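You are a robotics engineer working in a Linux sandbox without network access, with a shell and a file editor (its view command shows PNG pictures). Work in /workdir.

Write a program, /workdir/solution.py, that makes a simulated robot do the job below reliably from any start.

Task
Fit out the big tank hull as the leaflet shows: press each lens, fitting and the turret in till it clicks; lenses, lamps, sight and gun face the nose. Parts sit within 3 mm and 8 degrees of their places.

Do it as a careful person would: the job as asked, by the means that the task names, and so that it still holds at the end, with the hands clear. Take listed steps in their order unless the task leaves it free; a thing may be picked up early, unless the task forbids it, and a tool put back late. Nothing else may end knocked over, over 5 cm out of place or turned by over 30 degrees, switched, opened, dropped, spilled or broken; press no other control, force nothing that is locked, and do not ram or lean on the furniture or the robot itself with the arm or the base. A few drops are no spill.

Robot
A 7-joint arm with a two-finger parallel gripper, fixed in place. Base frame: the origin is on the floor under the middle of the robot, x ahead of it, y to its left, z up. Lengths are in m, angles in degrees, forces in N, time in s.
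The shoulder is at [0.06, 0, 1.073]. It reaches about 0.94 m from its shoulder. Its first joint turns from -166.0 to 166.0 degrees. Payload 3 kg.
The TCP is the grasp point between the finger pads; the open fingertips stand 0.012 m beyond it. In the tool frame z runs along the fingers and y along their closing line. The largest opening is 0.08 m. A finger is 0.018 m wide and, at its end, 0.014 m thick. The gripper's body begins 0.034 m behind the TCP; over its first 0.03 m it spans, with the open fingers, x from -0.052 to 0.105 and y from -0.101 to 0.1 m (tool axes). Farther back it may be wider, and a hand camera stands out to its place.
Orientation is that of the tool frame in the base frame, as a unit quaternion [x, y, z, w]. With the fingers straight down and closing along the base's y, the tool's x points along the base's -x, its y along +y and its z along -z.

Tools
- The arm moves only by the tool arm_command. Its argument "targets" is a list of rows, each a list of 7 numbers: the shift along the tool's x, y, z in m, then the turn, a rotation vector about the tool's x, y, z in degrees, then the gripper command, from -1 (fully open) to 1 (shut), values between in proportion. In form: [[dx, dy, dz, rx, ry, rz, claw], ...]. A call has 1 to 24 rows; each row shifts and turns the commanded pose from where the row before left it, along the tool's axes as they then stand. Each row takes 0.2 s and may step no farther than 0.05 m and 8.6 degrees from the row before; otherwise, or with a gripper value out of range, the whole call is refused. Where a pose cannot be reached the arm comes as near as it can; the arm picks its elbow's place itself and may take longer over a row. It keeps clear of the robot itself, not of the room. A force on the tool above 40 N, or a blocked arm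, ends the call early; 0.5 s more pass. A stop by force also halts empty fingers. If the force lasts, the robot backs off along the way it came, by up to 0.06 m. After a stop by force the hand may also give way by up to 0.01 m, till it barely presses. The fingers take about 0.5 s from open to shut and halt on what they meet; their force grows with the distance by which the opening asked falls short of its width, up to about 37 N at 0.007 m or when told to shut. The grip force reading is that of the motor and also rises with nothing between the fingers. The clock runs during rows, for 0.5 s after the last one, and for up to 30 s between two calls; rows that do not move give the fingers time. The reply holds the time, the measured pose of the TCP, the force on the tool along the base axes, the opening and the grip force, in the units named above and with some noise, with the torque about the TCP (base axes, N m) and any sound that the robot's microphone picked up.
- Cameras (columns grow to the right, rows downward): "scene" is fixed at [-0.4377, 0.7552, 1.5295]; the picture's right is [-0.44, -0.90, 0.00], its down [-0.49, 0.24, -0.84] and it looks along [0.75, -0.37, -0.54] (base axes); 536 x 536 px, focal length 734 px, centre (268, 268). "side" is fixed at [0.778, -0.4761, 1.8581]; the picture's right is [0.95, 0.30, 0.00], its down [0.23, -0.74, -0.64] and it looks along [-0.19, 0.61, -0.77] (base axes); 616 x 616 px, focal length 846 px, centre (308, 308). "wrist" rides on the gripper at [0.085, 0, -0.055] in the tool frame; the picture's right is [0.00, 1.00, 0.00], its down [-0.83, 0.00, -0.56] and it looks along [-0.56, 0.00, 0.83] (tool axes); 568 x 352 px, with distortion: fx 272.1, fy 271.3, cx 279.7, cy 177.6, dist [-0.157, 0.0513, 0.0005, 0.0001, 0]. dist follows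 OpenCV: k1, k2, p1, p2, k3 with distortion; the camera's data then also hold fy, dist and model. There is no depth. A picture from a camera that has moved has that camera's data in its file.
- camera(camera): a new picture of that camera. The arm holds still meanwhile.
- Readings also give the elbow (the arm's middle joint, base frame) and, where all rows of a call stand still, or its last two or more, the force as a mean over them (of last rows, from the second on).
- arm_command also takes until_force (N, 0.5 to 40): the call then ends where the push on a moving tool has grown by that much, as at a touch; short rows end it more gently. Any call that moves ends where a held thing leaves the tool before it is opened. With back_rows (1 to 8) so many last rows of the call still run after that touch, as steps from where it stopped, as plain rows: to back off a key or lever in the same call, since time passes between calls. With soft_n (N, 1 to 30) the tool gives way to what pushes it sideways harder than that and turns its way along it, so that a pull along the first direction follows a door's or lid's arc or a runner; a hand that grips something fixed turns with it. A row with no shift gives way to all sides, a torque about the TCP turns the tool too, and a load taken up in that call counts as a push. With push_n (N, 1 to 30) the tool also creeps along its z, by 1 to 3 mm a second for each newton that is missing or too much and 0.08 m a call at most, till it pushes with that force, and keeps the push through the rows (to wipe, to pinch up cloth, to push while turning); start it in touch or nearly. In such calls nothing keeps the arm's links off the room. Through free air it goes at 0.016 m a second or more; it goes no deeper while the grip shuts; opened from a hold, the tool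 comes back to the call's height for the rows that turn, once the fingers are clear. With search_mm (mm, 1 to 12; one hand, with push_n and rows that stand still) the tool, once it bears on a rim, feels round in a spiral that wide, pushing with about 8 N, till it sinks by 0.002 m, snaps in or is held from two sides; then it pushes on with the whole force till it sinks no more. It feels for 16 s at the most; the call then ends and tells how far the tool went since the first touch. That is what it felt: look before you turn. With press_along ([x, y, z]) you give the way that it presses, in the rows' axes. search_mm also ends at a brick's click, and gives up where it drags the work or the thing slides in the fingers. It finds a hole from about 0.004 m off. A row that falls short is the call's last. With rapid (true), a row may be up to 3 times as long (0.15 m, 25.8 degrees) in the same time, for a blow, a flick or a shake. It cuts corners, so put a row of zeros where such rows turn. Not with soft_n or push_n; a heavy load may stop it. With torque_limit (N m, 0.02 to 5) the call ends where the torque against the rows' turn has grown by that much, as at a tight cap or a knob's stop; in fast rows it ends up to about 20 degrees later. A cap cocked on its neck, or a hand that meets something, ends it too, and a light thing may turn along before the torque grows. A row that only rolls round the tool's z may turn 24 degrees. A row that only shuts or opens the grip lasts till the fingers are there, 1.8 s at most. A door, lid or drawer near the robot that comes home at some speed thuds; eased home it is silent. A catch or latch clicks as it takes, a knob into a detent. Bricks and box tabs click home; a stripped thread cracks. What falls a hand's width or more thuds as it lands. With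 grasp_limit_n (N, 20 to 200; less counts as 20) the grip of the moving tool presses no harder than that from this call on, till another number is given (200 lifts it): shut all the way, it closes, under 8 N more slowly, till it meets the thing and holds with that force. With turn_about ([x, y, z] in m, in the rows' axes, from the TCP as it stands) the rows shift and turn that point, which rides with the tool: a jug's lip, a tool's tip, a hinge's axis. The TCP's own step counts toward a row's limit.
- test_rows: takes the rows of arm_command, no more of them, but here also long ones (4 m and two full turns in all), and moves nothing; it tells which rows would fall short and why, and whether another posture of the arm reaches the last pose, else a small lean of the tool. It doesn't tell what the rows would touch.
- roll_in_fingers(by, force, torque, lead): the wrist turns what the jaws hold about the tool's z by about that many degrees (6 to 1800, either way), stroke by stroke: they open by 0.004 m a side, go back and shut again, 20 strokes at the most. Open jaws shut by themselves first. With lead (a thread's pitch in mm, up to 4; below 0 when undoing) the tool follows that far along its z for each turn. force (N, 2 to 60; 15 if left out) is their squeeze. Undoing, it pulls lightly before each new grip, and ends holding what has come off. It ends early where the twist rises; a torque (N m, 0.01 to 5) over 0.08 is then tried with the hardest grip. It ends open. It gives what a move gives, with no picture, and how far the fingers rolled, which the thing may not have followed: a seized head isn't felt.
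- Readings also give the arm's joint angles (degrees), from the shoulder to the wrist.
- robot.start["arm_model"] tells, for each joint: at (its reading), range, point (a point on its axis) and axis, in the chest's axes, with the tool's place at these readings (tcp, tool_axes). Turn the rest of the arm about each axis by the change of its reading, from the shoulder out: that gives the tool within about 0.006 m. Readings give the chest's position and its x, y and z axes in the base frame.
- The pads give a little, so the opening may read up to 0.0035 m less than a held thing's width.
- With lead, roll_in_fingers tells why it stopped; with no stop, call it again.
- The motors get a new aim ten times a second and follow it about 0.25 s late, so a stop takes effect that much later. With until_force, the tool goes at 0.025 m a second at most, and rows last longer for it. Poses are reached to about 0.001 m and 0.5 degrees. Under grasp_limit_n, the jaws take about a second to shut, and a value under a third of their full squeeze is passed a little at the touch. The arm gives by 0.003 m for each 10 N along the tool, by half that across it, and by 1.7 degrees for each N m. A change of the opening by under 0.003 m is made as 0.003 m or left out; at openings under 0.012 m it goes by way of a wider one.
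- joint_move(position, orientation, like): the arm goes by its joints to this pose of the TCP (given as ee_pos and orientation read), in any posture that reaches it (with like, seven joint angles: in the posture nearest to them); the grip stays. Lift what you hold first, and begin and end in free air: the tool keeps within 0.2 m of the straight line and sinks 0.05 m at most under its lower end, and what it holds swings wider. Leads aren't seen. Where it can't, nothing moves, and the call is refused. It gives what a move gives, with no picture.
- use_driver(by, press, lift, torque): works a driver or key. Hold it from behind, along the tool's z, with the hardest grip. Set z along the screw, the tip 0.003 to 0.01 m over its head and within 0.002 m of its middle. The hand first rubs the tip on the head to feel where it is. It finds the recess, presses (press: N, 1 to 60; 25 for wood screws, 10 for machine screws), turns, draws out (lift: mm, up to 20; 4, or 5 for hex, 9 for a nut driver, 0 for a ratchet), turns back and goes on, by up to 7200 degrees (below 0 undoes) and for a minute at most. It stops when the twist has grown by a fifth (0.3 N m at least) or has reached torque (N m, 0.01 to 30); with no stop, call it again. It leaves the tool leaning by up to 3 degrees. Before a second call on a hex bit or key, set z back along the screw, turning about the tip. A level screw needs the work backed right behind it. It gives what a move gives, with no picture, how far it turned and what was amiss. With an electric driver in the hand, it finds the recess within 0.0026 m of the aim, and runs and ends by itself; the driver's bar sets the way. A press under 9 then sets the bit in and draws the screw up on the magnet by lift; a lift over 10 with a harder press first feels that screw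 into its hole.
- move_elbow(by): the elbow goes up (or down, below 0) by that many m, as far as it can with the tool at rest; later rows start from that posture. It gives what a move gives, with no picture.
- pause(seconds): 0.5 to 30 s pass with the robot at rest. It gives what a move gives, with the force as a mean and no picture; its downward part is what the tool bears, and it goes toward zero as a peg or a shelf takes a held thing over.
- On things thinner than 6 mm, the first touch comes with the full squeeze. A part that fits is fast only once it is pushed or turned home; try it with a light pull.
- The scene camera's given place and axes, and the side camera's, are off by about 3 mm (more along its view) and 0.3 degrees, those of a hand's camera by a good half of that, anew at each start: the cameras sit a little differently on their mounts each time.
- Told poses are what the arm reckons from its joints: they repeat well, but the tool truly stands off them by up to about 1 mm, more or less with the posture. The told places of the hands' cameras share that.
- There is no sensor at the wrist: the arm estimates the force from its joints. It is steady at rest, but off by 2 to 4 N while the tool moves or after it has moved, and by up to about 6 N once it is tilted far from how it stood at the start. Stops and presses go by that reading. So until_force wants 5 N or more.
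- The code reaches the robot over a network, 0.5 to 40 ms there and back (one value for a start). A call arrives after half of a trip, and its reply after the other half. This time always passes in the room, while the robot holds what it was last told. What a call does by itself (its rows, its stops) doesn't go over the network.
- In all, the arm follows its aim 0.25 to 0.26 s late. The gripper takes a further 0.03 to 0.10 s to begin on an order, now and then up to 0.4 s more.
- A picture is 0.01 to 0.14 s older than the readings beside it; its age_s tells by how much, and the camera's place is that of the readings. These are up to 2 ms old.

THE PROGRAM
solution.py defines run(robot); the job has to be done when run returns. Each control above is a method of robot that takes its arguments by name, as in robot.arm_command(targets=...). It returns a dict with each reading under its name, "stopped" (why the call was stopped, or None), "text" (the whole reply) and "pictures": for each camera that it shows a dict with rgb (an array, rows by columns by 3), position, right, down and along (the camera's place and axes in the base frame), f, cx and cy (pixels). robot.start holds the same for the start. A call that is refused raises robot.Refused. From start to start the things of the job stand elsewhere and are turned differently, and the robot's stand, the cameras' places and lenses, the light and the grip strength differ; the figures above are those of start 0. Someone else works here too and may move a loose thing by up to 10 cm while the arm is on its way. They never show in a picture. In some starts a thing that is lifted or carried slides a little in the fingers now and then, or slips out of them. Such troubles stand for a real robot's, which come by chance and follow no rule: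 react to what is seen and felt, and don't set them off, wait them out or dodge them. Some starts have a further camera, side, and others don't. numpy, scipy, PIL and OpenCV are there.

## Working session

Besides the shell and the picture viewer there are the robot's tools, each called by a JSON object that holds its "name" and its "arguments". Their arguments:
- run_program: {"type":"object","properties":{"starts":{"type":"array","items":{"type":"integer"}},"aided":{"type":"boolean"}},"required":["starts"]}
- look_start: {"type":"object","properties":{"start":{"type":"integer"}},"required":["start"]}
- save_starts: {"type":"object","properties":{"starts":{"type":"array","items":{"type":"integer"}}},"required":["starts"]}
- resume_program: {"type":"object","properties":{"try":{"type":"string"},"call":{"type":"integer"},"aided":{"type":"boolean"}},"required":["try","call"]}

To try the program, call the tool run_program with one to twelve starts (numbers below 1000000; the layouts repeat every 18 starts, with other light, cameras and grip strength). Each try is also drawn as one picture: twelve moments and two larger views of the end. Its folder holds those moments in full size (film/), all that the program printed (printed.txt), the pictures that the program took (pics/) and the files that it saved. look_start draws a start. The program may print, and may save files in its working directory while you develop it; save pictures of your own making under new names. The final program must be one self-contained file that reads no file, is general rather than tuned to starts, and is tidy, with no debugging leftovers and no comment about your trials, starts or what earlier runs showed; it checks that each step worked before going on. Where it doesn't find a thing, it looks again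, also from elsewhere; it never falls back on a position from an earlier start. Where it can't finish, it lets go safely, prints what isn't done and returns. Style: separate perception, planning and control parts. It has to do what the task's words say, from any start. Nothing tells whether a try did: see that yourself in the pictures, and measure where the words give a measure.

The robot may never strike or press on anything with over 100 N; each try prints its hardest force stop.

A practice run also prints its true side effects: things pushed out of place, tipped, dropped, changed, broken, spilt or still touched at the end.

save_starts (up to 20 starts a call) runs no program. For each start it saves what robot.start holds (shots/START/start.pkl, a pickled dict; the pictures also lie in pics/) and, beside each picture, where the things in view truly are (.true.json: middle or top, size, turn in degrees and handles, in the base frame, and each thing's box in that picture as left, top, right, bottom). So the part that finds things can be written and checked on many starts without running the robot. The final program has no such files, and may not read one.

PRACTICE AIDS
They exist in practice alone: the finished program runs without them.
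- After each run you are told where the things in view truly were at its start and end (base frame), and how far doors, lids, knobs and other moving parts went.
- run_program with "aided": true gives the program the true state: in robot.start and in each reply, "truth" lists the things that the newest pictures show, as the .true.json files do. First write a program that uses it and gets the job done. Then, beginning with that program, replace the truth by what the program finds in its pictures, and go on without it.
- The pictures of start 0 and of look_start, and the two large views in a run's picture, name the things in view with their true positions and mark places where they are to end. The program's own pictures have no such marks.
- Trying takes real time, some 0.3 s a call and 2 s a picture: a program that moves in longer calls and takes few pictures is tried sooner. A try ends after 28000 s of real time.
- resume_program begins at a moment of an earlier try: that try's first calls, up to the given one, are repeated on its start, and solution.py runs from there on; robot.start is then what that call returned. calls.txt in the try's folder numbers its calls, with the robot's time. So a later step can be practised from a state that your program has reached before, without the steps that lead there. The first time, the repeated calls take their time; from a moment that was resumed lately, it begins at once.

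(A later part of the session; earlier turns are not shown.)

View /workdir/v/scene0.png

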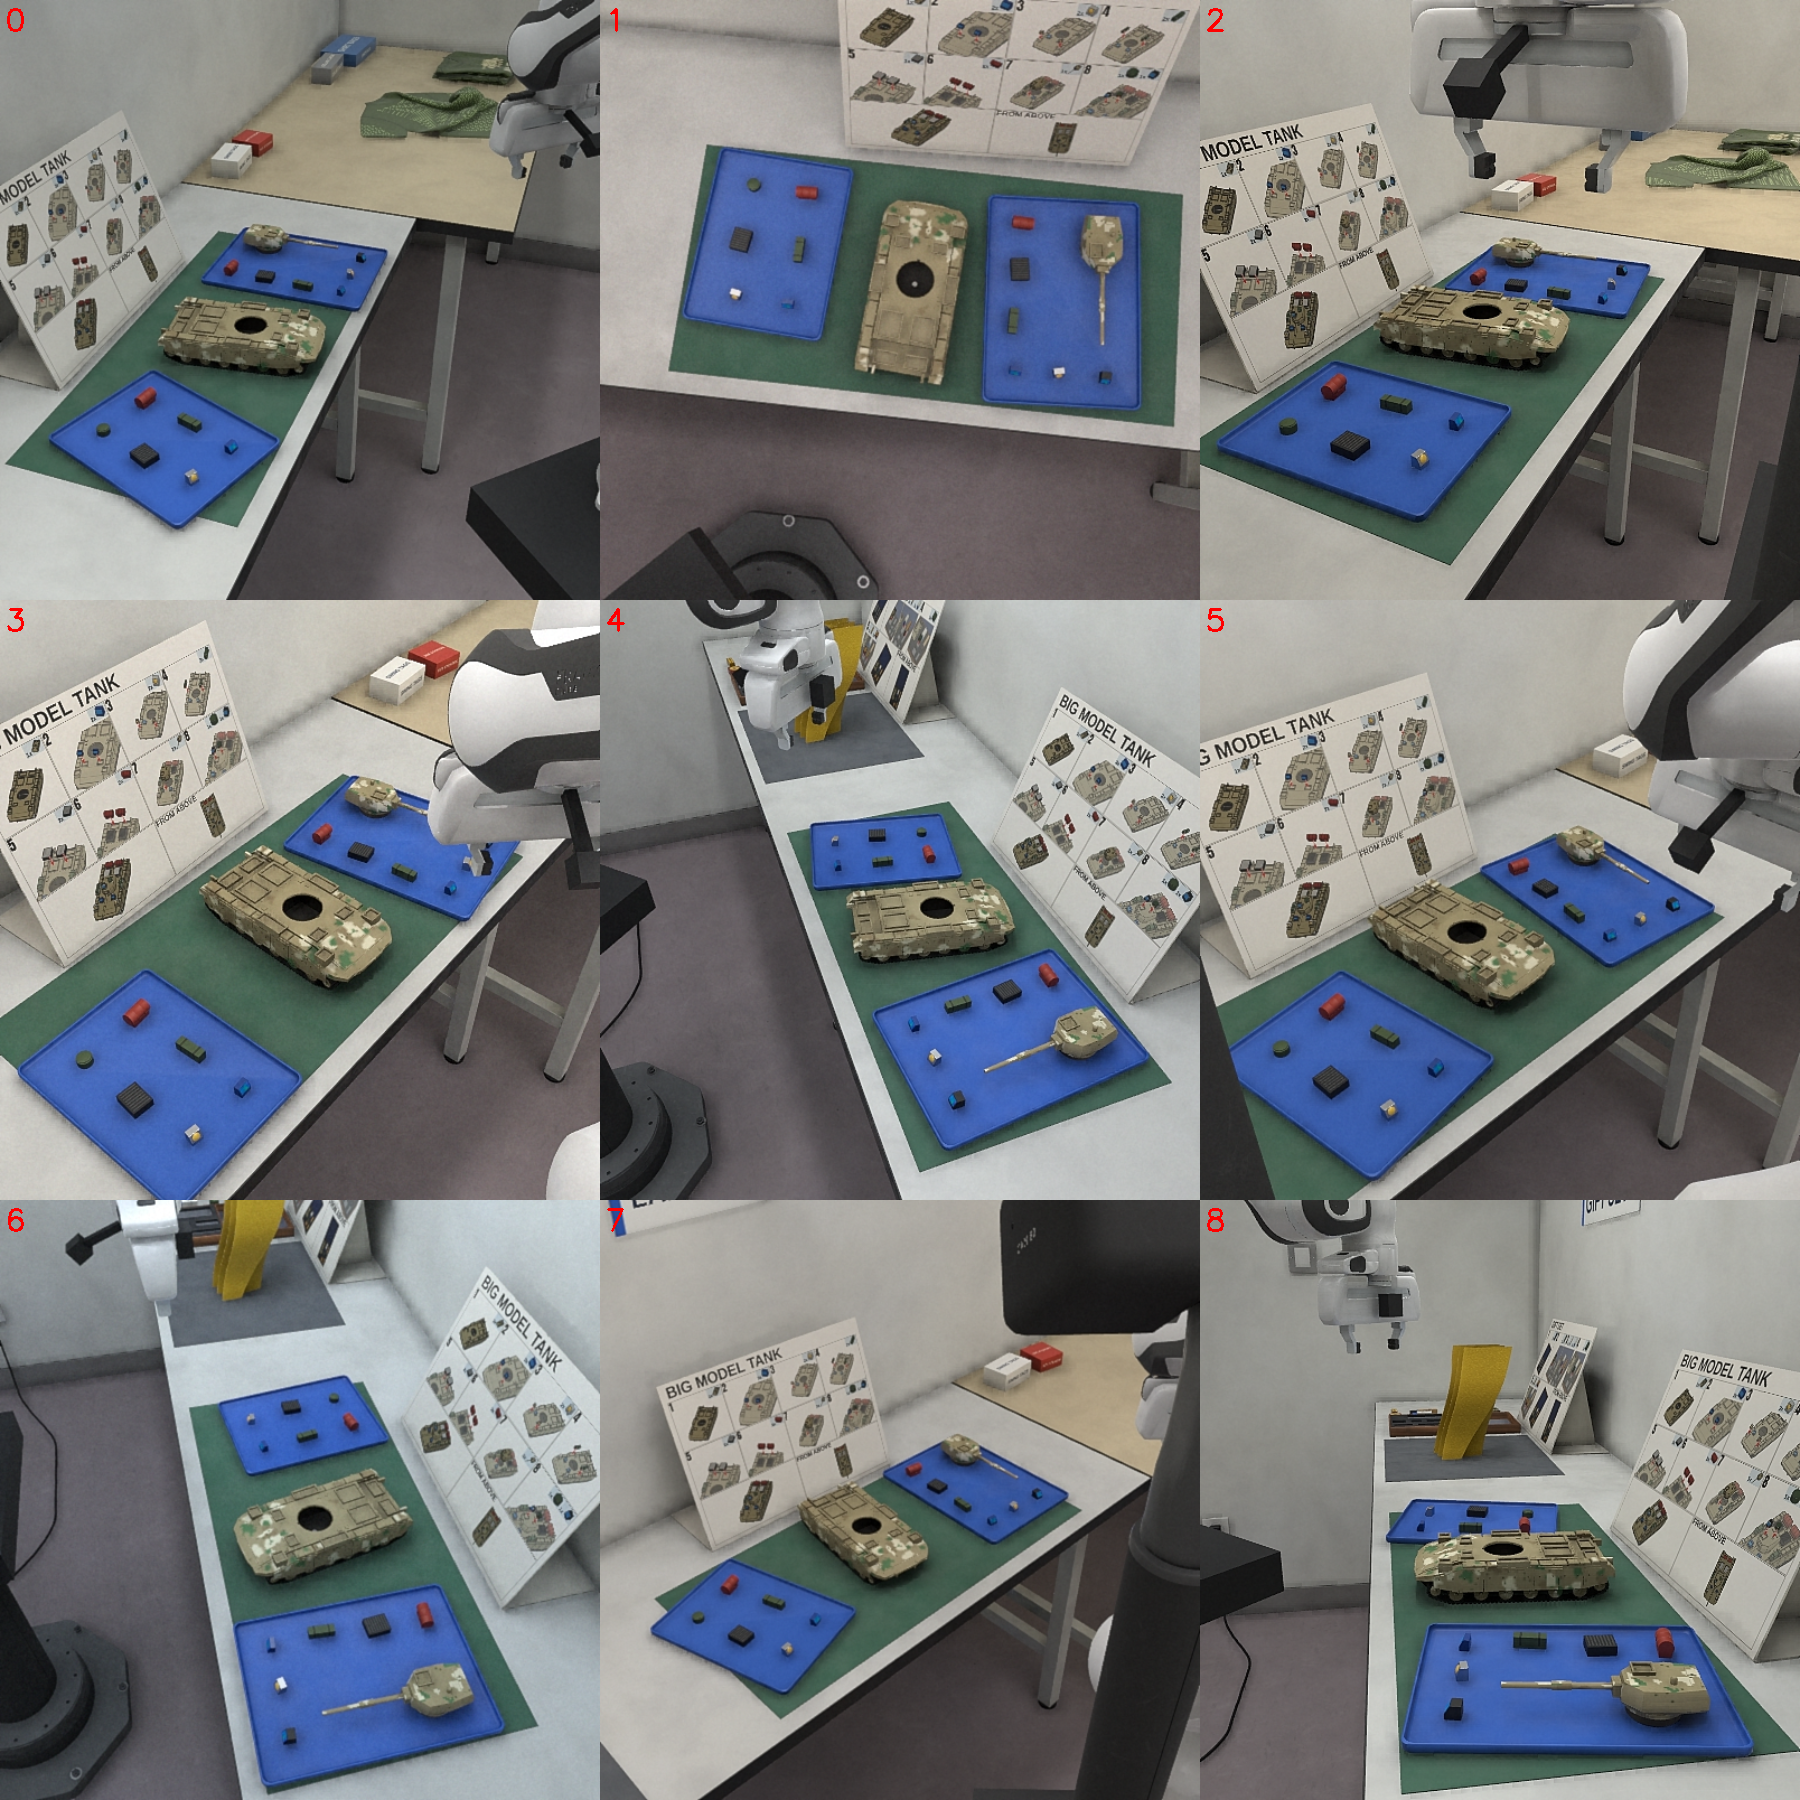

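View /workdir/v/scene1.png

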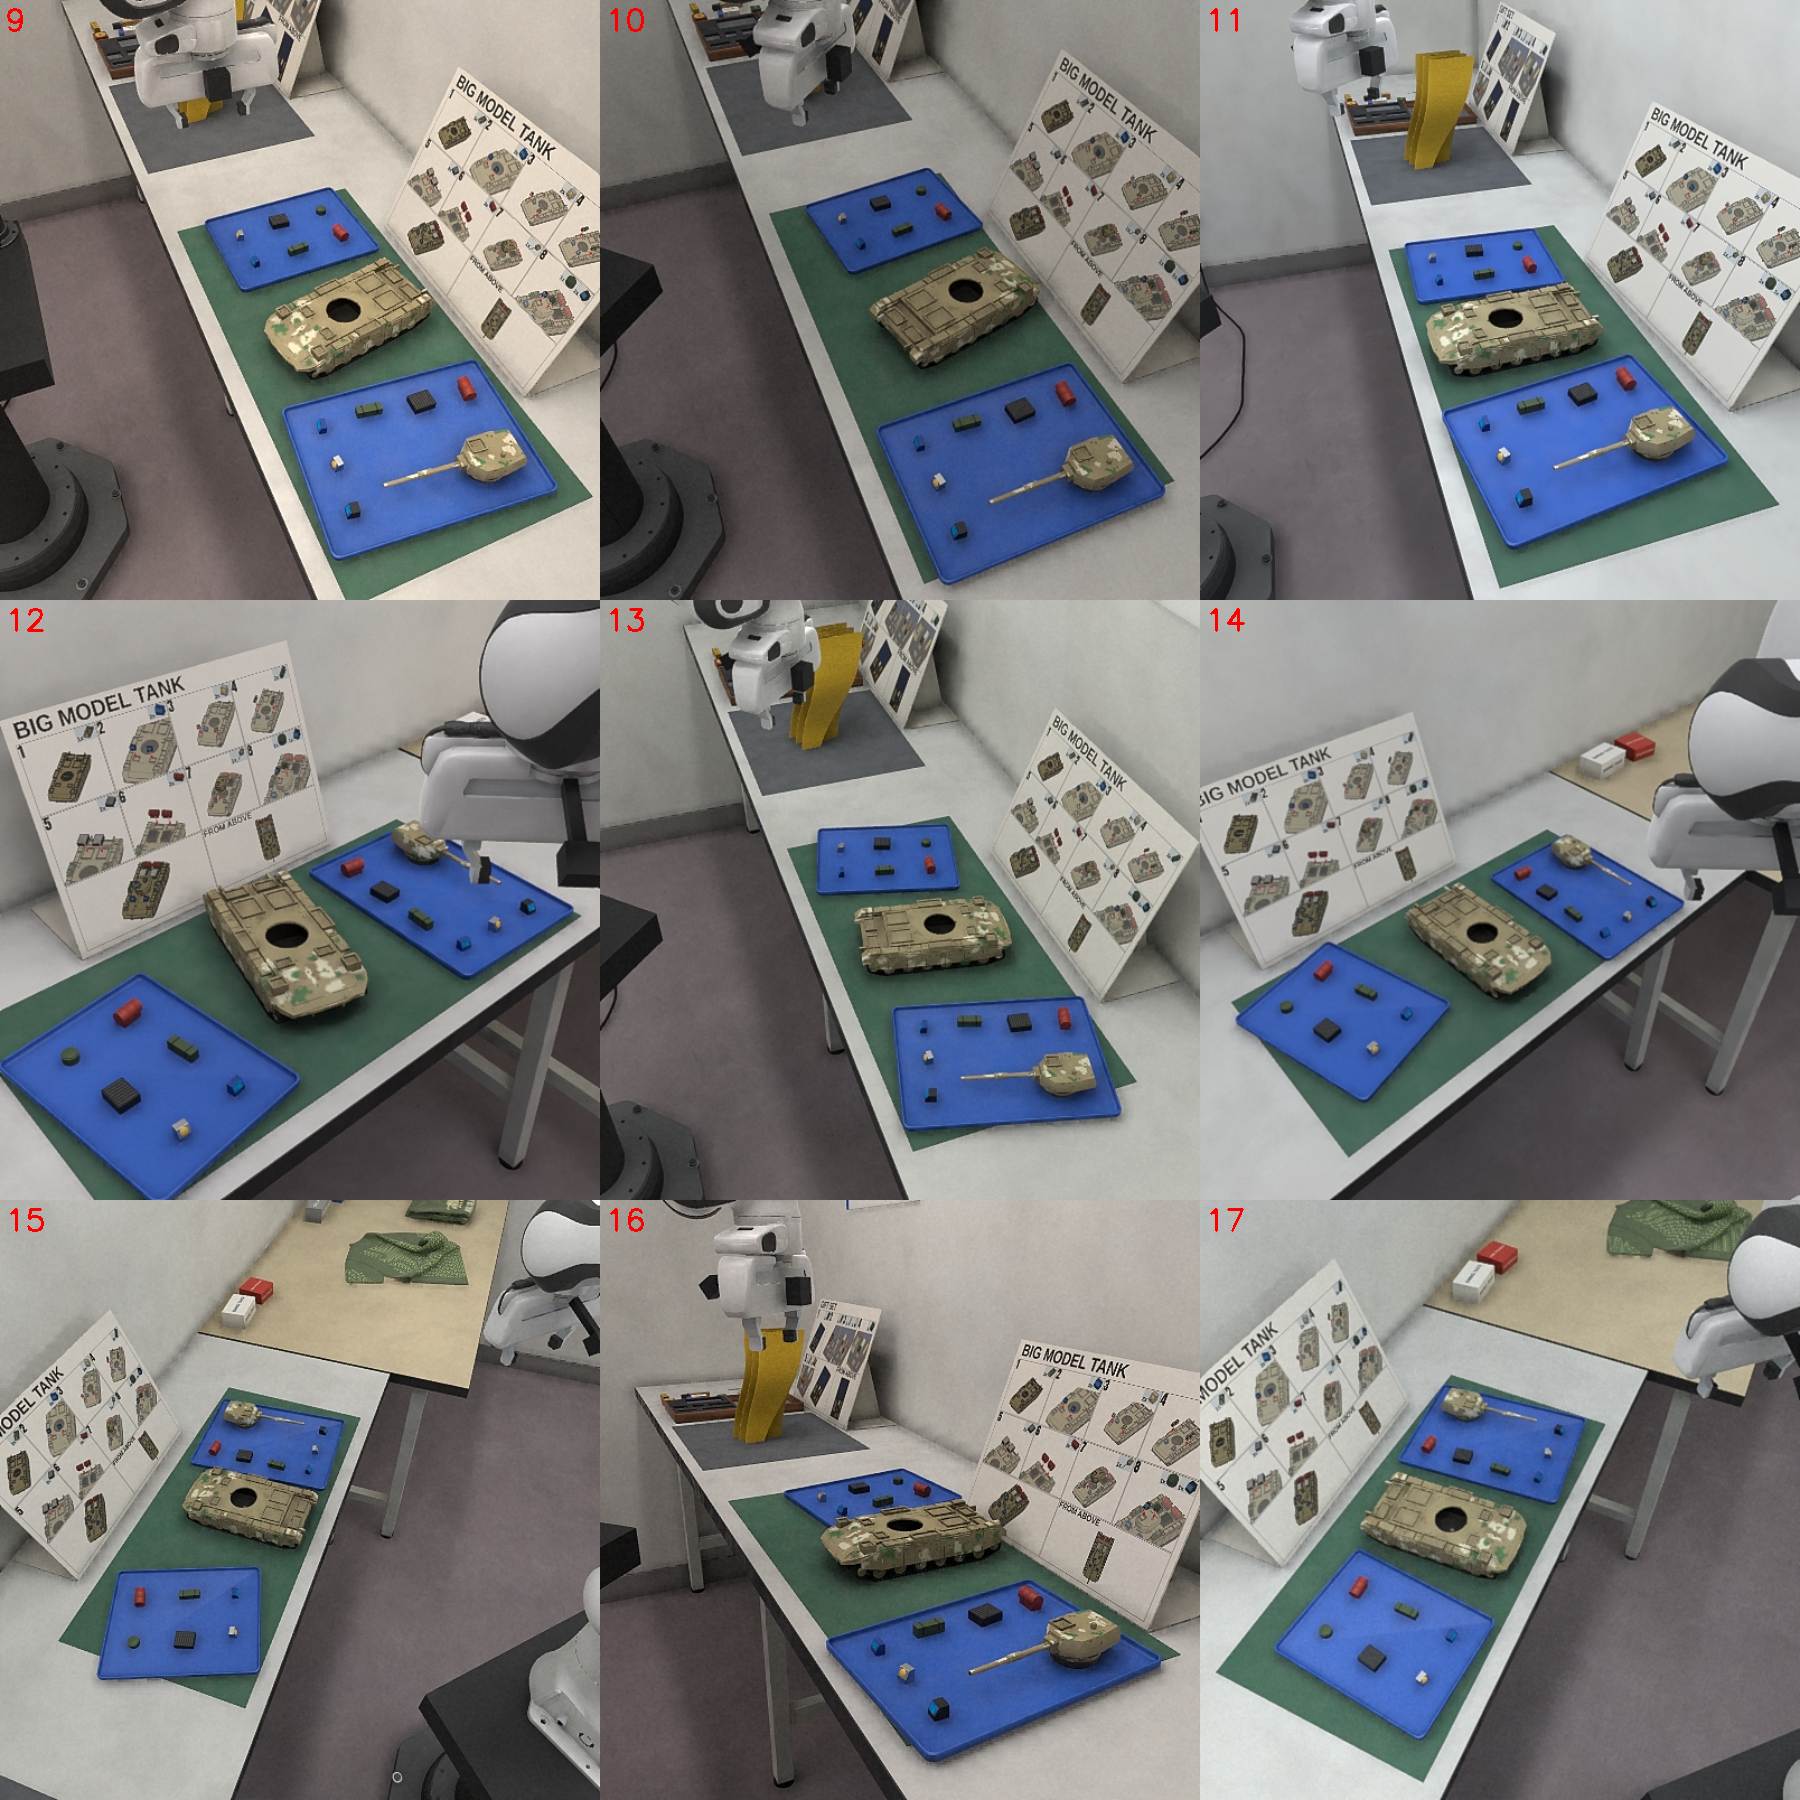

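```bash
cd /workdir; python3 -c "
import json,numpy as np
for s in range(18):
    names={}
    for c in ['scene','side','wrist']:
        for x in json.load(open(f'shots/{s}/pics/000_{c}.true.json'))['things']:
            names[(x['name'],tuple(x['centre']))]=x
    print(s,[(x['name'],x['centre'],x['yaw'],x['size']) for x in names.values() if not any(k in x['name'] for k in ['hull','turret','lens','lamp','locker','grille','drum','sight','cupola'])])
    if s in (1,4,6):
        for x in names.values(): print('    ',x['name'],x['centre'],x['yaw'],x['size'],x['foot_top_z'], {k:v for k,v in x.items() if k not in ('name','centre','yaw','size','foot_top_z','box','tilt')})
"
```

```text
0 []
1 [('blue kitting tray', [0.491, 0.468, 0.747], -49.0, [0.2, 0.26, 0.011])]
     big tank hull [0.606, 0.281, 0.769] 131.0 [0.12, 0.25, 0.056] [0.742, 0.797] {}
     foil lens block [0.457, 0.378, 0.752] -45.0 [0.016, 0.011, 0.014] [0.745, 0.759] {}
     foil lens block [0.647, 0.105, 0.752] -48.0 [0.016, 0.011, 0.014] [0.745, 0.759] {}
     model headlamp [0.408, 0.434, 0.753] -57.0 [0.014, 0.012, 0.015] [0.745, 0.76] {}
     model headlamp [0.691, 0.065, 0.753] -32.0 [0.014, 0.012, 0.015] [0.745, 0.76] {}
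     big stowage locker [0.517, 0.431, 0.752] -46.0 [0.012, 0.036, 0.014] [0.745, 0.759] {}
     big stowage locker [0.69, 0.161, 0.752] -46.0 [0.012, 0.036, 0.014] [0.745, 0.759] {}
     engine grille [0.461, 0.495, 0.752] -54.0 [0.026, 0.032, 0.012] [0.745, 0.758] {}
     engine grille [0.746, 0.211, 0.752] -38.0 [0.026, 0.032, 0.012] [0.745, 0.758] {}
     model fuel drum [0.578, 0.491, 0.756] -43.0 [0.03, 0.017, 0.021] [0.745, 0.767] {}
     model fuel drum [0.792, 0.26, 0.756] -47.0 [0.03, 0.017, 0.021] [0.745, 0.767] {}
     big gun turret [0.82, 0.127, 0.767] -42.0 [0.056, 0.184, 0.044] [0.745, 0.789] {}
     foil gun sight [0.738, 0.02, 0.753] -47.0 [0.014, 0.016, 0.015] [0.745, 0.76] {}
     round cupola [0.525, 0.551, 0.751] -49.0 [0.019, 0.019, 0.012] [0.745, 0.757] {}
     blue kitting tray [0.491, 0.468, 0.747] -49.0 [0.2, 0.26, 0.011] [0.741, 0.752] {}
2 [('blue kitting tray', [0.024, 0.607, 0.747], 1.0, [0.2, 0.26, 0.011])]
3 []
4 [('blue kitting tray', [0.498, 0.467, 0.747], -57.0, [0.2, 0.26, 0.011])]
     big tank hull [0.663, 0.305, 0.769] 124.0 [0.12, 0.25, 0.056] [0.742, 0.797] {}
     foil lens block [0.452, 0.383, 0.752] -53.0 [0.016, 0.011, 0.014] [0.745, 0.759] {}
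     foil lens block [0.718, 0.12, 0.752] -46.0 [0.016, 0.011, 0.014] [0.745, 0.759] {}
     model headlamp [0.411, 0.446, 0.753] -65.0 [0.014, 0.012, 0.015] [0.745, 0.76] {}
     model headlamp [0.764, 0.081, 0.753] -30.0 [0.014, 0.012, 0.015] [0.745, 0.76] {}
     big stowage locker [0.519, 0.427, 0.752] -54.0 [0.012, 0.036, 0.014] [0.745, 0.759] {}
     big stowage locker [0.76, 0.177, 0.752] -44.0 [0.012, 0.036, 0.014] [0.745, 0.759] {}
     engine grille [0.472, 0.498, 0.752] -62.0 [0.026, 0.032, 0.012] [0.745, 0.758] {}
     engine grille [0.814, 0.229, 0.752] -36.0 [0.026, 0.032, 0.012] [0.745, 0.758] {}
     model fuel drum [0.587, 0.477, 0.756] -51.0 [0.03, 0.017, 0.021] [0.745, 0.767] {}
     model fuel drum [0.859, 0.28, 0.756] -45.0 [0.03, 0.017, 0.021] [0.745, 0.767] {}
     big gun turret [0.891, 0.147, 0.767] -40.0 [0.056, 0.184, 0.044] [0.745, 0.789] {}
     foil gun sight [0.812, 0.037, 0.753] -45.0 [0.014, 0.016, 0.015] [0.745, 0.76] {}
     round cupola [0.543, 0.544, 0.751] -57.0 [0.019, 0.019, 0.012] [0.745, 0.757] {}
     blue kitting tray [0.498, 0.467, 0.747] -57.0 [0.2, 0.26, 0.011] [0.741, 0.752] {}
5 []
6 [('blue kitting tray', [0.671, 0.054, 0.747], -84.0, [0.2, 0.26, 0.011])]
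     big tank hull [0.635, -0.21, 0.769] -79.0 [0.12, 0.25, 0.056] [0.742, 0.797] {}
     foil lens block [0.591, 0.0, 0.752] -80.0 [0.016, 0.011, 0.014] [0.745, 0.759] {}
     foil lens block [0.522, -0.38, 0.752] -97.0 [0.016, 0.011, 0.014] [0.745, 0.759] {}
     model headlamp [0.583, 0.075, 0.753] -92.0 [0.014, 0.012, 0.015] [0.745, 0.76] {}
     model headlamp [0.521, -0.44, 0.753] -81.0 [0.014, 0.012, 0.015] [0.745, 0.76] {}
     big stowage locker [0.67, 0.009, 0.752] -81.0 [0.012, 0.036, 0.014] [0.745, 0.759] {}
     big stowage locker [0.592, -0.376, 0.752] -95.0 [0.012, 0.036, 0.014] [0.745, 0.759] {}
     engine grille [0.662, 0.093, 0.752] -89.0 [0.026, 0.032, 0.012] [0.745, 0.758] {}
     engine grille [0.667, -0.384, 0.752] -87.0 [0.026, 0.032, 0.012] [0.745, 0.758] {}
     model fuel drum [0.754, 0.022, 0.756] -78.0 [0.03, 0.017, 0.021] [0.745, 0.767] {}
     model fuel drum [0.735, -0.387, 0.756] -96.0 [0.03, 0.017, 0.021] [0.745, 0.767] {}
     big gun turret [0.653, -0.496, 0.767] -91.0 [0.056, 0.184, 0.044] [0.745, 0.789] {}
     foil gun sight [0.518, -0.505, 0.753] -96.0 [0.014, 0.016, 0.015] [0.745, 0.76] {}
     round cupola [0.746, 0.102, 0.751] -84.0 [0.019, 0.019, 0.012] [0.745, 0.757] {}
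     blue kitting tray [0.671, 0.054, 0.747] -84.0 [0.2, 0.26, 0.011] [0.741, 0.752] {}
7 []
8 [('blue kitting tray', [0.326, 0.482, 0.747], -60.0, [0.2, 0.26, 0.011])]
9 [('blue kitting tray', [0.049, 0.662, 0.747], 1.0, [0.2, 0.26, 0.011])]
10 [('blue kitting tray', [0.481, 0.481, 0.747], -39.0, [0.2, 0.26, 0.011])]
11 [('blue kitting tray', [0.525, 0.512, 0.747], -49.0, [0.2, 0.26, 0.011])]
12 []
13 [('blue kitting tray', [0.458, 0.529, 0.747], -61.0, [0.2, 0.26, 0.011])]
14 []
15 []
16 [('blue kitting tray', [0.473, 0.465, 0.747], -38.0, [0.2, 0.26, 0.011])]
17 []
```

{"name": "look_start", "arguments": {"start": 1}}

```text
t: 0.0
ee_pos: [0.2036, 0.4121, 1.0221]
orientation: [-0.001, 1.0, 0.0, 0.0]
contact_force: [0.0, 0.0, 0.0]
wrist_torque: [0.0, 0.0, 0.0]
opening: 0.08
finger_force: 0.1
joint angles: [70.5, -15.6, 0.3, 143.4, 0.1, 52.2, 70.7]
elbow: [0.058, -0.005, 1.4]
chest position: [-0.0, -0.0001, 1.0731]
chest axes: [[1.0, 0.0, 0.0], [0.0, 1.0, 0.0], [0.0, 0.0, 1.0]]
pictures: runs/002_start1/pics/000_scene.png, runs/002_start1/pics/000_wrist.png, runs/002_start1/pics/000_side.png
```

View /workdir/runs/002_start1/pics/000_scene.png

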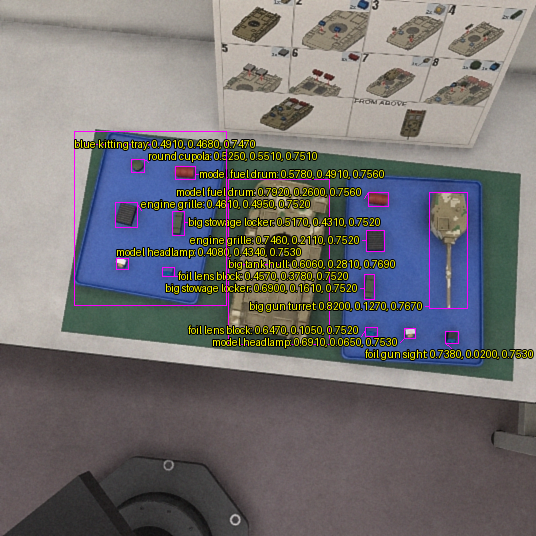

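```bash
cd /workdir; cat > dev.py <<'E'
import pickle,json,cv2,numpy as np
def load(s): return pickle.load(open(f'/workdir/shots/{s}/start.pkl','rb'))
def truth(s):
    names={}
    for c in ['scene','side','wrist']:
        try: T=json.load(open(f'/workdir/shots/{s}/pics/000_{c}.true.json'))['things']
        except FileNotFoundError: continue
        for x in T: names[(x['name'],tuple(x['centre']))]=x
    return list(names.values())
def pic(path):
    p=json.load(open(path.replace('.png','.json')))
    p={k:(np.array(v) if isinstance(v,list) else v) for k,v in p.items()}
    p['rgb']=cv2.imread(path)[...,::-1].copy(); return p
def proj(p,X):
    X=np.asarray(X,float)-p['position']
    x=X@p['right'];y=X@p['down'];z=X@p['along']
    x=x/z;y=y/z
    if 'dist' in p:
        k1,k2,p1,p2,k3=p['dist'];r2=x*x+y*y;g=1+k1*r2+k2*r2*r2+k3*r2**3
        x,y=x*g+2*p1*x*y+p2*(r2+2*x*x),y*g+p1*(r2+2*y*y)+2*p2*x*y
    return np.stack([p['f']*x+p['cx'],p.get('fy',p['f'])*y+p['cy']],-1)
def ray(p,uv):
    uv=np.asarray(uv,float)
    x=(uv[...,0]-p['cx'])/p['f'];y=(uv[...,1]-p['cy'])/p.get('fy',p['f'])
    if 'dist' in p:
        k1,k2,p1,p2,k3=p['dist'];x0,y0=x,y
        for _ in range(20):
            r2=x*x+y*y;g=1+k1*r2+k2*r2*r2+k3*r2**3
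            x,y=(x0-2*p1*x*y-p2*(r2+2*x*x))/g,(y0-p1*(r2+2*y*y)-2*p2*x*y)/g
    d=x[...,None]*p['right']+y[...,None]*p['down']+p['along']
    return d/np.linalg.norm(d,axis=-1,keepdims=True)
def tri(obs):
    A=np.zeros((3,3));b=np.zeros(3)
    for p,uv in obs:
        d=ray(p,uv);M=np.eye(3)-np.outer(d,d);A+=M;b+=M@p['position']
    return np.linalg.solve(A,b)
def onz(p,uv,z):
    d=ray(p,uv);return p['position']+d*((z-p['position'][2])/d[...,2])[...,None]
def save(name,rgb): cv2.imwrite('/workdir/v/'+name+'.png',np.ascontiguousarray(rgb[...,::-1]))
E
python3 -c "
from dev import *
d=load(12)['pictures']
save('a',np.hstack([cv2.resize(d['scene']['rgb'],None,fx=1.5*616/536,fy=1.5*616/536),cv2.resize(d['side']['rgb'],None,fx=1.5,fy=1.5)]))
d=load(0)['pictures']
for uv in [(533,389),(620,300),(391,205)]: print(onz(d['side'],uv,0.74))
"
```

```text
[0.89176768 0.35200261 0.74      ]
[1.00937076 0.58259136 0.74      ]
[0.57538855 0.69370466 0.74      ]
```

View /workdir/v/a.png

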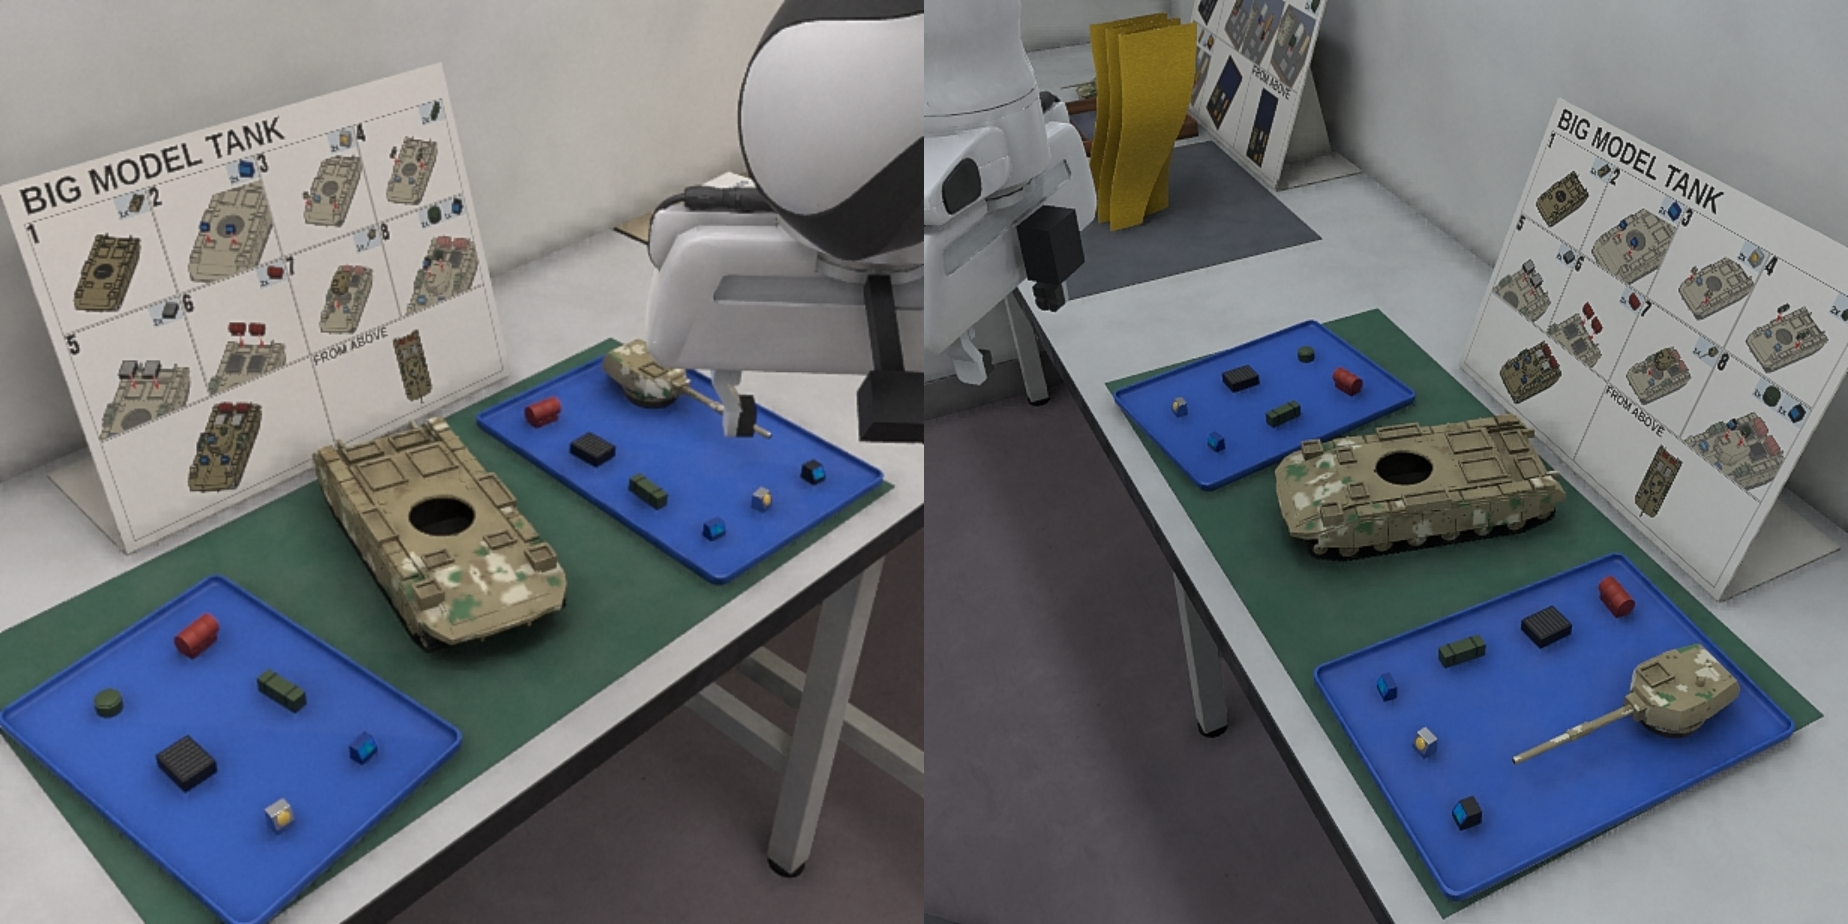

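```bash
cd /workdir; python3 -c "
from dev import *
d=load(12)['pictures']
k=1.5*616/536
S=lambda u,v:(d['scene'],(u/k,v/k)); D=lambda u,v:(d['side'],((u-924)/1.5,v/1.5))
print('TL',tri([S(-3,187),D(1560,97)]))
print('BL',tri([S(128,553),D(1459,366)]))
print('BR',tri([S(510,388),D(1718,602)]))
print('1',tri([S(105,270),D(1562,197)]))
print('8',tri([S(443,275),D(1733,455)]))
print('above',tri([S(412,366),D(1657,480)]))
print('hole',tri([S(442,515),D(1403,467)]))
print('foot',tri([S(47,477),D(1459,366)]), onz(*S(47,477),0.74), onz(*D(1840,550),0.74))
print([ (x['name'],x['centre'],x['yaw']) for x in truth(12)])
"
```

```text
TL [0.66939113 0.72094185 1.02519379]
BL [0.5967049  0.64746924 0.74453887]
BR [0.88743414 0.3542545  0.73406136]
1 [0.68866203 0.65960062 0.9497969 ]
8 [0.87929082 0.41462863 0.85303092]
above [0.82288238 0.44052734 0.79107021]
hole [0.60102556 0.39466996 0.79350786]
foot [0.60680136 0.68659984 0.76742883] [0.7004324  0.75043615 0.74      ] [0.99089164 0.45062097 0.74      ]
[('big tank hull', [0.612, 0.403, 0.769], -61.0), ('foil lens block', [0.399, 0.435, 0.752], -33.0), ('foil lens block', [0.65, 0.179, 0.752], -53.0), ('model headlamp', [0.339, 0.48, 0.753], -45.0), ('model headlamp', [0.691, 0.135, 0.753], -37.0), ('big stowage locker', [0.447, 0.499, 0.752], -34.0), ('big stowage locker', [0.697, 0.231, 0.752], -51.0), ('engine grille', [0.379, 0.55, 0.752], -42.0), ('engine grille', [0.757, 0.277, 0.752], -43.0), ('model fuel drum', [0.494, 0.57, 0.756], -31.0), ('model fuel drum', [0.808, 0.322, 0.756], -52.0), ('big gun turret', [0.825, 0.186, 0.767], -47.0), ('foil gun sight', [0.734, 0.086, 0.753], -52.0), ('round cupola', [0.43, 0.618, 0.751], -37.0)]
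```

```bash
cd /workdir; cat > xlib.py <<'E'
import numpy as np, time, pickle
from scipy.spatial.transform import Rotation as Rot
def down(yaw, tilt=0.0):
    """tool pointing down; yaw (deg) is the direction in which the camera looks"""
    return (Rot.from_euler('z',yaw,degrees=True)*Rot.from_euler('y',-tilt,degrees=True)).as_matrix()@np.diag([-1.,1,-1])
CAM=np.array([0.085,0,-0.055]); ALONG=np.array([-0.5617,0,0.8273])
class Arm:
    def __init__(s,robot):
        s.r=robot; s.claw=-1; s.take(robot.start)
    def take(s,o):
        s.o=o; s.p=np.array(o['ee_pos']); s.R=Rot.from_quat(o['orientation']).as_matrix(); return o
    def rows(s,p,R,step=0.045,turn=8):
        rv=Rot.from_matrix(s.R.T@R).as_rotvec(degrees=True); d=np.array(p)-s.p
        n=max(1,int(np.ceil(max(np.linalg.norm(d)/step,np.linalg.norm(rv)/turn))))
        out=[];Rc=s.R
        for i in range(n):
            out.append([*map(float,Rc.T@d/n),*map(float,rv/n),float(s.claw)]); Rc=Rc@Rot.from_rotvec(rv/n,degrees=True).as_matrix()
        return out
    def go(s,p,R=None,step=0.045,**kw):
        if R is None: R=s.R
        rows=s.rows(p,R,step)
        for i in range(0,len(rows),24):
            o=s.take(s.r.arm_command(targets=rows[i:i+24],**kw))
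            if o['stopped']: print('STOP',o['stopped']); break
        print('go',np.round(p,4),'err',np.round((s.p-p)*1e3,1),np.round(Rot.from_matrix(s.R.T@R).as_rotvec(degrees=True),2),'q',o['joint angles'],'F',o['contact_force'],list(o['pictures']))
        return o
    def view(s,target,dist,yaw,tilt):
        R=down(yaw,tilt); return np.array(target)-R@(ALONG*dist+CAM),R
E
cat xlib.py > solution.py; cat >> solution.py <<'E'
def run(robot):
    a=Arm(robot)
    BL=np.array([0.597,0.647,0.742]);BR=np.array([0.887,0.354,0.742]);U=np.array([0.669,0.721,1.025])-BL
    o=a.go([0.55,0.40,1.05],down(45,20))
    print(o['text']); print(o.keys())
    for (u,v) in [(0.13,0.72),(0.38,0.72),(0.62,0.72),(0.87,0.72),(0.87,0.44),(0.62,0.44),(0.38,0.44),(0.13,0.44)]:
        p,R=a.view(BL+u*(BR-BL)+v*U,0.145,45,25)
        a.go(p,R); o=robot.camera(camera='wrist')
    print(o['text'])
    for (u,v) in [(0.25,0.16),(0.75,0.16)]:
        p,R=a.view(BL+u*(BR-BL)+v*U,0.17,45,10)
        a.go(p,R); o=robot.camera(camera='wrist')
    a.go([0.6,0.4,1.0],down(45,0))
E
```

```text
(no output)
```

{"name": "run_program", "arguments": {"starts": [12]}}

```text
start 12: the program ran to its end; ended at 20 s after 22 calls; force stops 0; side effects: none; picture: runs/003_start12/film.png
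truly, at the start (base frame, m): big tank hull middle [0.612, 0.403, 0.769], turned -61.0 degrees; foil lens block middle [0.399, 0.435, 0.752], turned -33.0 degrees; foil lens block middle [0.65, 0.179, 0.752], turned -53.0 degrees; model headlamp middle [0.339, 0.48, 0.753], turned -45.0 degrees; model headlamp middle [0.691, 0.135, 0.753], turned -37.0 degrees; big stowage locker middle [0.447, 0.499, 0.752], turned -34.0 degrees; big stowage locker middle [0.697, 0.231, 0.752], turned -51.0 degrees; engine grille middle [0.379, 0.55, 0.752], turned -42.0 degrees; engine grille middle [0.757, 0.277, 0.752], turned -43.0 degrees; model fuel drum middle [0.494, 0.57, 0.756], turned -31.0 degrees; model fuel drum middle [0.808, 0.322, 0.756], turned -52.0 degrees; big gun turret middle [0.825, 0.186, 0.767], turned -47.0 degrees; foil gun sight middle [0.734, 0.086, 0.753], turned -52.0 degrees; round cupola middle [0.43, 0.618, 0.751], turned -37.0 degrees
truly, at the end (base frame, m): big tank hull middle [0.612, 0.403, 0.769], turned -61.0 degrees; foil lens block middle [0.399, 0.435, 0.752], turned -33.0 degrees; foil lens block middle [0.65, 0.179, 0.752], turned -53.0 degrees; model headlamp middle [0.339, 0.48, 0.753], turned -45.0 degrees; model headlamp middle [0.691, 0.135, 0.753], turned -37.0 degrees; big stowage locker middle [0.447, 0.499, 0.752], turned -34.0 degrees; big stowage locker middle [0.697, 0.231, 0.752], turned -51.0 degrees; engine grille middle [0.379, 0.55, 0.752], turned -42.0 degrees; engine grille middle [0.757, 0.277, 0.752], turned -43.0 degrees; model fuel drum middle [0.494, 0.57, 0.756], turned -31.0 degrees; model fuel drum middle [0.808, 0.322, 0.756], turned -52.0 degrees; big gun turret middle [0.825, 0.186, 0.767], turned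 -47.0 degrees; foil gun sight middle [0.734, 0.086, 0.753], turned -52.0 degrees; round cupola middle [0.43, 0.618, 0.751], turned -37.0 degrees; leaflet middle [0.796, 0.554, 0.883], turned -45.0 degrees; blue kitting tray middle [0.414, 0.53, 0.747], turned -37.0 degrees
go [0.55 0.4  1.05] err [0.2 0.4 0.7] [ 0.06 -0.28 -0.  ] q [32.8, 7.4, 6.3, 118.9, 2.5, 34.3, -7.9] F [0.4, 0.7, -1.5] []
t: 2.0
ee_pos: [0.5502, 0.4004, 1.0507]
orientation: [-0.377, 0.91, 0.066, 0.158]
contact_force: [0.4, 0.7, -1.5]
wrist_torque: [0.17, -0.07, -0.05]
opening: 0.08
finger_force: 0.1
joint angles: [32.8, 7.4, 6.3, 118.9, 2.5, 34.3, -7.9]
elbow: [0.1568, 0.074, 1.3758]
joints allow a turn about the tool's z of: [130.0, -200.0]
chest position: [-0.0001, -0.0, 1.0731]
chest axes: [[1.0, 0.0, 0.0001], [0.0, 1.0, 0.0], [-0.0001, 0.0, 1.0]]
dict_keys(['stopped', 'text', 't', 'ee_pos', 'orientation', 'contact_force', 'wrist_torque', 'opening', 'finger_force', 'joint angles', 'elbow', "joints allow a turn about the tool's z of", 'chest position', 'chest axes', 'pictures'])
go [0.6694 0.6451 1.0061] err [-2.9 -4.9  0.6] [-0.14  0.08 -0.04] q [45.5, 69.3, 4.3, 25.6, -5.4, 60.1, 3.0] F [0.0, -0.1, -2.7] []
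go [0.7419 0.5718 1.0061] err [-43.3  35.8   0.2] [-0.07  0.11 -0.2 ] q [42.6, 66.9, 2.8, 30.1, -2.2, 57.9, -0.9] F [0.0, 1.5, -1.8] []
go [0.8115 0.5015 1.0061] err [-92.9  84.6  -0.5] [-0.07  0.11 -0.2 ] q [40.5, 67.1, 3.1, 29.9, -1.5, 58.0, -3.3] F [-0.1, 2.0, -1.7] []
go [0.884  0.4282 1.0061] err [-1.528e+02  1.438e+02  1.000e-01] [-0.08  0.22 -0.05] q [39.3, 67.7, 2.8, 28.6, -0.6, 58.6, -4.9] F [0.3, 1.1, -1.1] []
go [0.8638 0.4075 0.9269] err [-63.3  74.2  36. ] [-0.08 -0.04  0.06] q [31.0, 73.6, 4.4, 24.1, 1.7, 58.0, -14.2] F [0.4, 0.5, -0.9] []
go [0.7913 0.4808 0.9269] err [0.4 1.  0.3] [-0.14  0.08 -0.04] q [30.0, 65.0, 5.8, 45.1, 0.7, 45.5, -14.1] F [0.0, 1.2, -1.4] []
go [0.7217 0.5511 0.9269] err [ 0.5 -1.8 -0.5] [ 0.29 -0.1  -0.13] q [36.8, 58.3, 4.4, 57.5, -1.1, 39.7, -6.0] F [0.0, 1.6, -3.2] []
go [0.6492 0.6243 0.9269] err [-0.7  0.4  0. ] [-0.05  0.24  0.1 ] q [45.6, 57.2, 2.0, 59.4, -3.7, 38.3, 3.7] F [-1.8, 1.7, -2.3] []
taken
go [0.6632 0.5678 0.8698] err [0.1 0.3 0.3] [-0.01 -0.33  0.21] q [41.9, 64.9, 2.8, 48.0, -2.7, 57.4, -1.1] F [0.0, 2.5, -1.2] []
go [0.8082 0.4213 0.8698] err [-51.3  49.7   0.1] [-0.03 -0.07 -0.16] q [33.0, 78.5, 3.0, 23.2, -1.1, 68.5, -11.2] F [-0.5, 2.8, -1.3] []
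go [0.6 0.4 1. ] err [-0.8 -0.6 -1.2] [-0.19  0.17  0.18] q [33.4, 24.9, 3.7, 95.0, -2.0, 59.9, -7.5] F [-1.2, 1.3, -0.4] []
```

```bash
cd /workdir; ls runs/003_start12 runs/003_start12/pics; python3 -c "
from dev import *
import glob
F=sorted(glob.glob('runs/003_start12/pics/*wrist.png'))
I=[pic(f)['rgb'][::-1,::-1] for f in F]
print(F)
I=[cv2.resize(i,None,fx=1.6,fy=1.6,interpolation=cv2.INTER_CUBIC) for i in I[-10:]]
save('a',np.vstack([np.hstack([I[0],I[3]]),np.hstack([I[4],I[5]]),np.hstack([I[8],I[9]])]))
"
```

```text
runs/003_start12:
calls.txt
film
film.png
pics
printed.txt
solution.py

runs/003_start12/pics:
000_scene.json
000_scene.png
000_side.json
000_side.png
000_wrist.json
000_wrist.png
003_wrist.json
003_wrist.png
006_wrist.json
006_wrist.png
008_wrist.json
008_wrist.png
010_wrist.json
010_wrist.png
012_wrist.json
012_wrist.png
015_wrist.json
015_wrist.png
017_wrist.json
017_wrist.png
019_wrist.json
019_wrist.png
022_wrist.json
022_wrist.png
024_wrist.json
024_wrist.png
['runs/003_start12/pics/000_wrist.png', 'runs/003_start12/pics/003_wrist.png', 'runs/003_start12/pics/006_wrist.png', 'runs/003_start12/pics/008_wrist.png', 'runs/003_start12/pics/010_wrist.png', 'runs/003_start12/pics/012_wrist.png', 'runs/003_start12/pics/015_wrist.png', 'runs/003_start12/pics/017_wrist.png', 'runs/003_start12/pics/019_wrist.png', 'runs/003_start12/pics/022_wrist.png', 'runs/003_start12/pics/024_wrist.png']
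```

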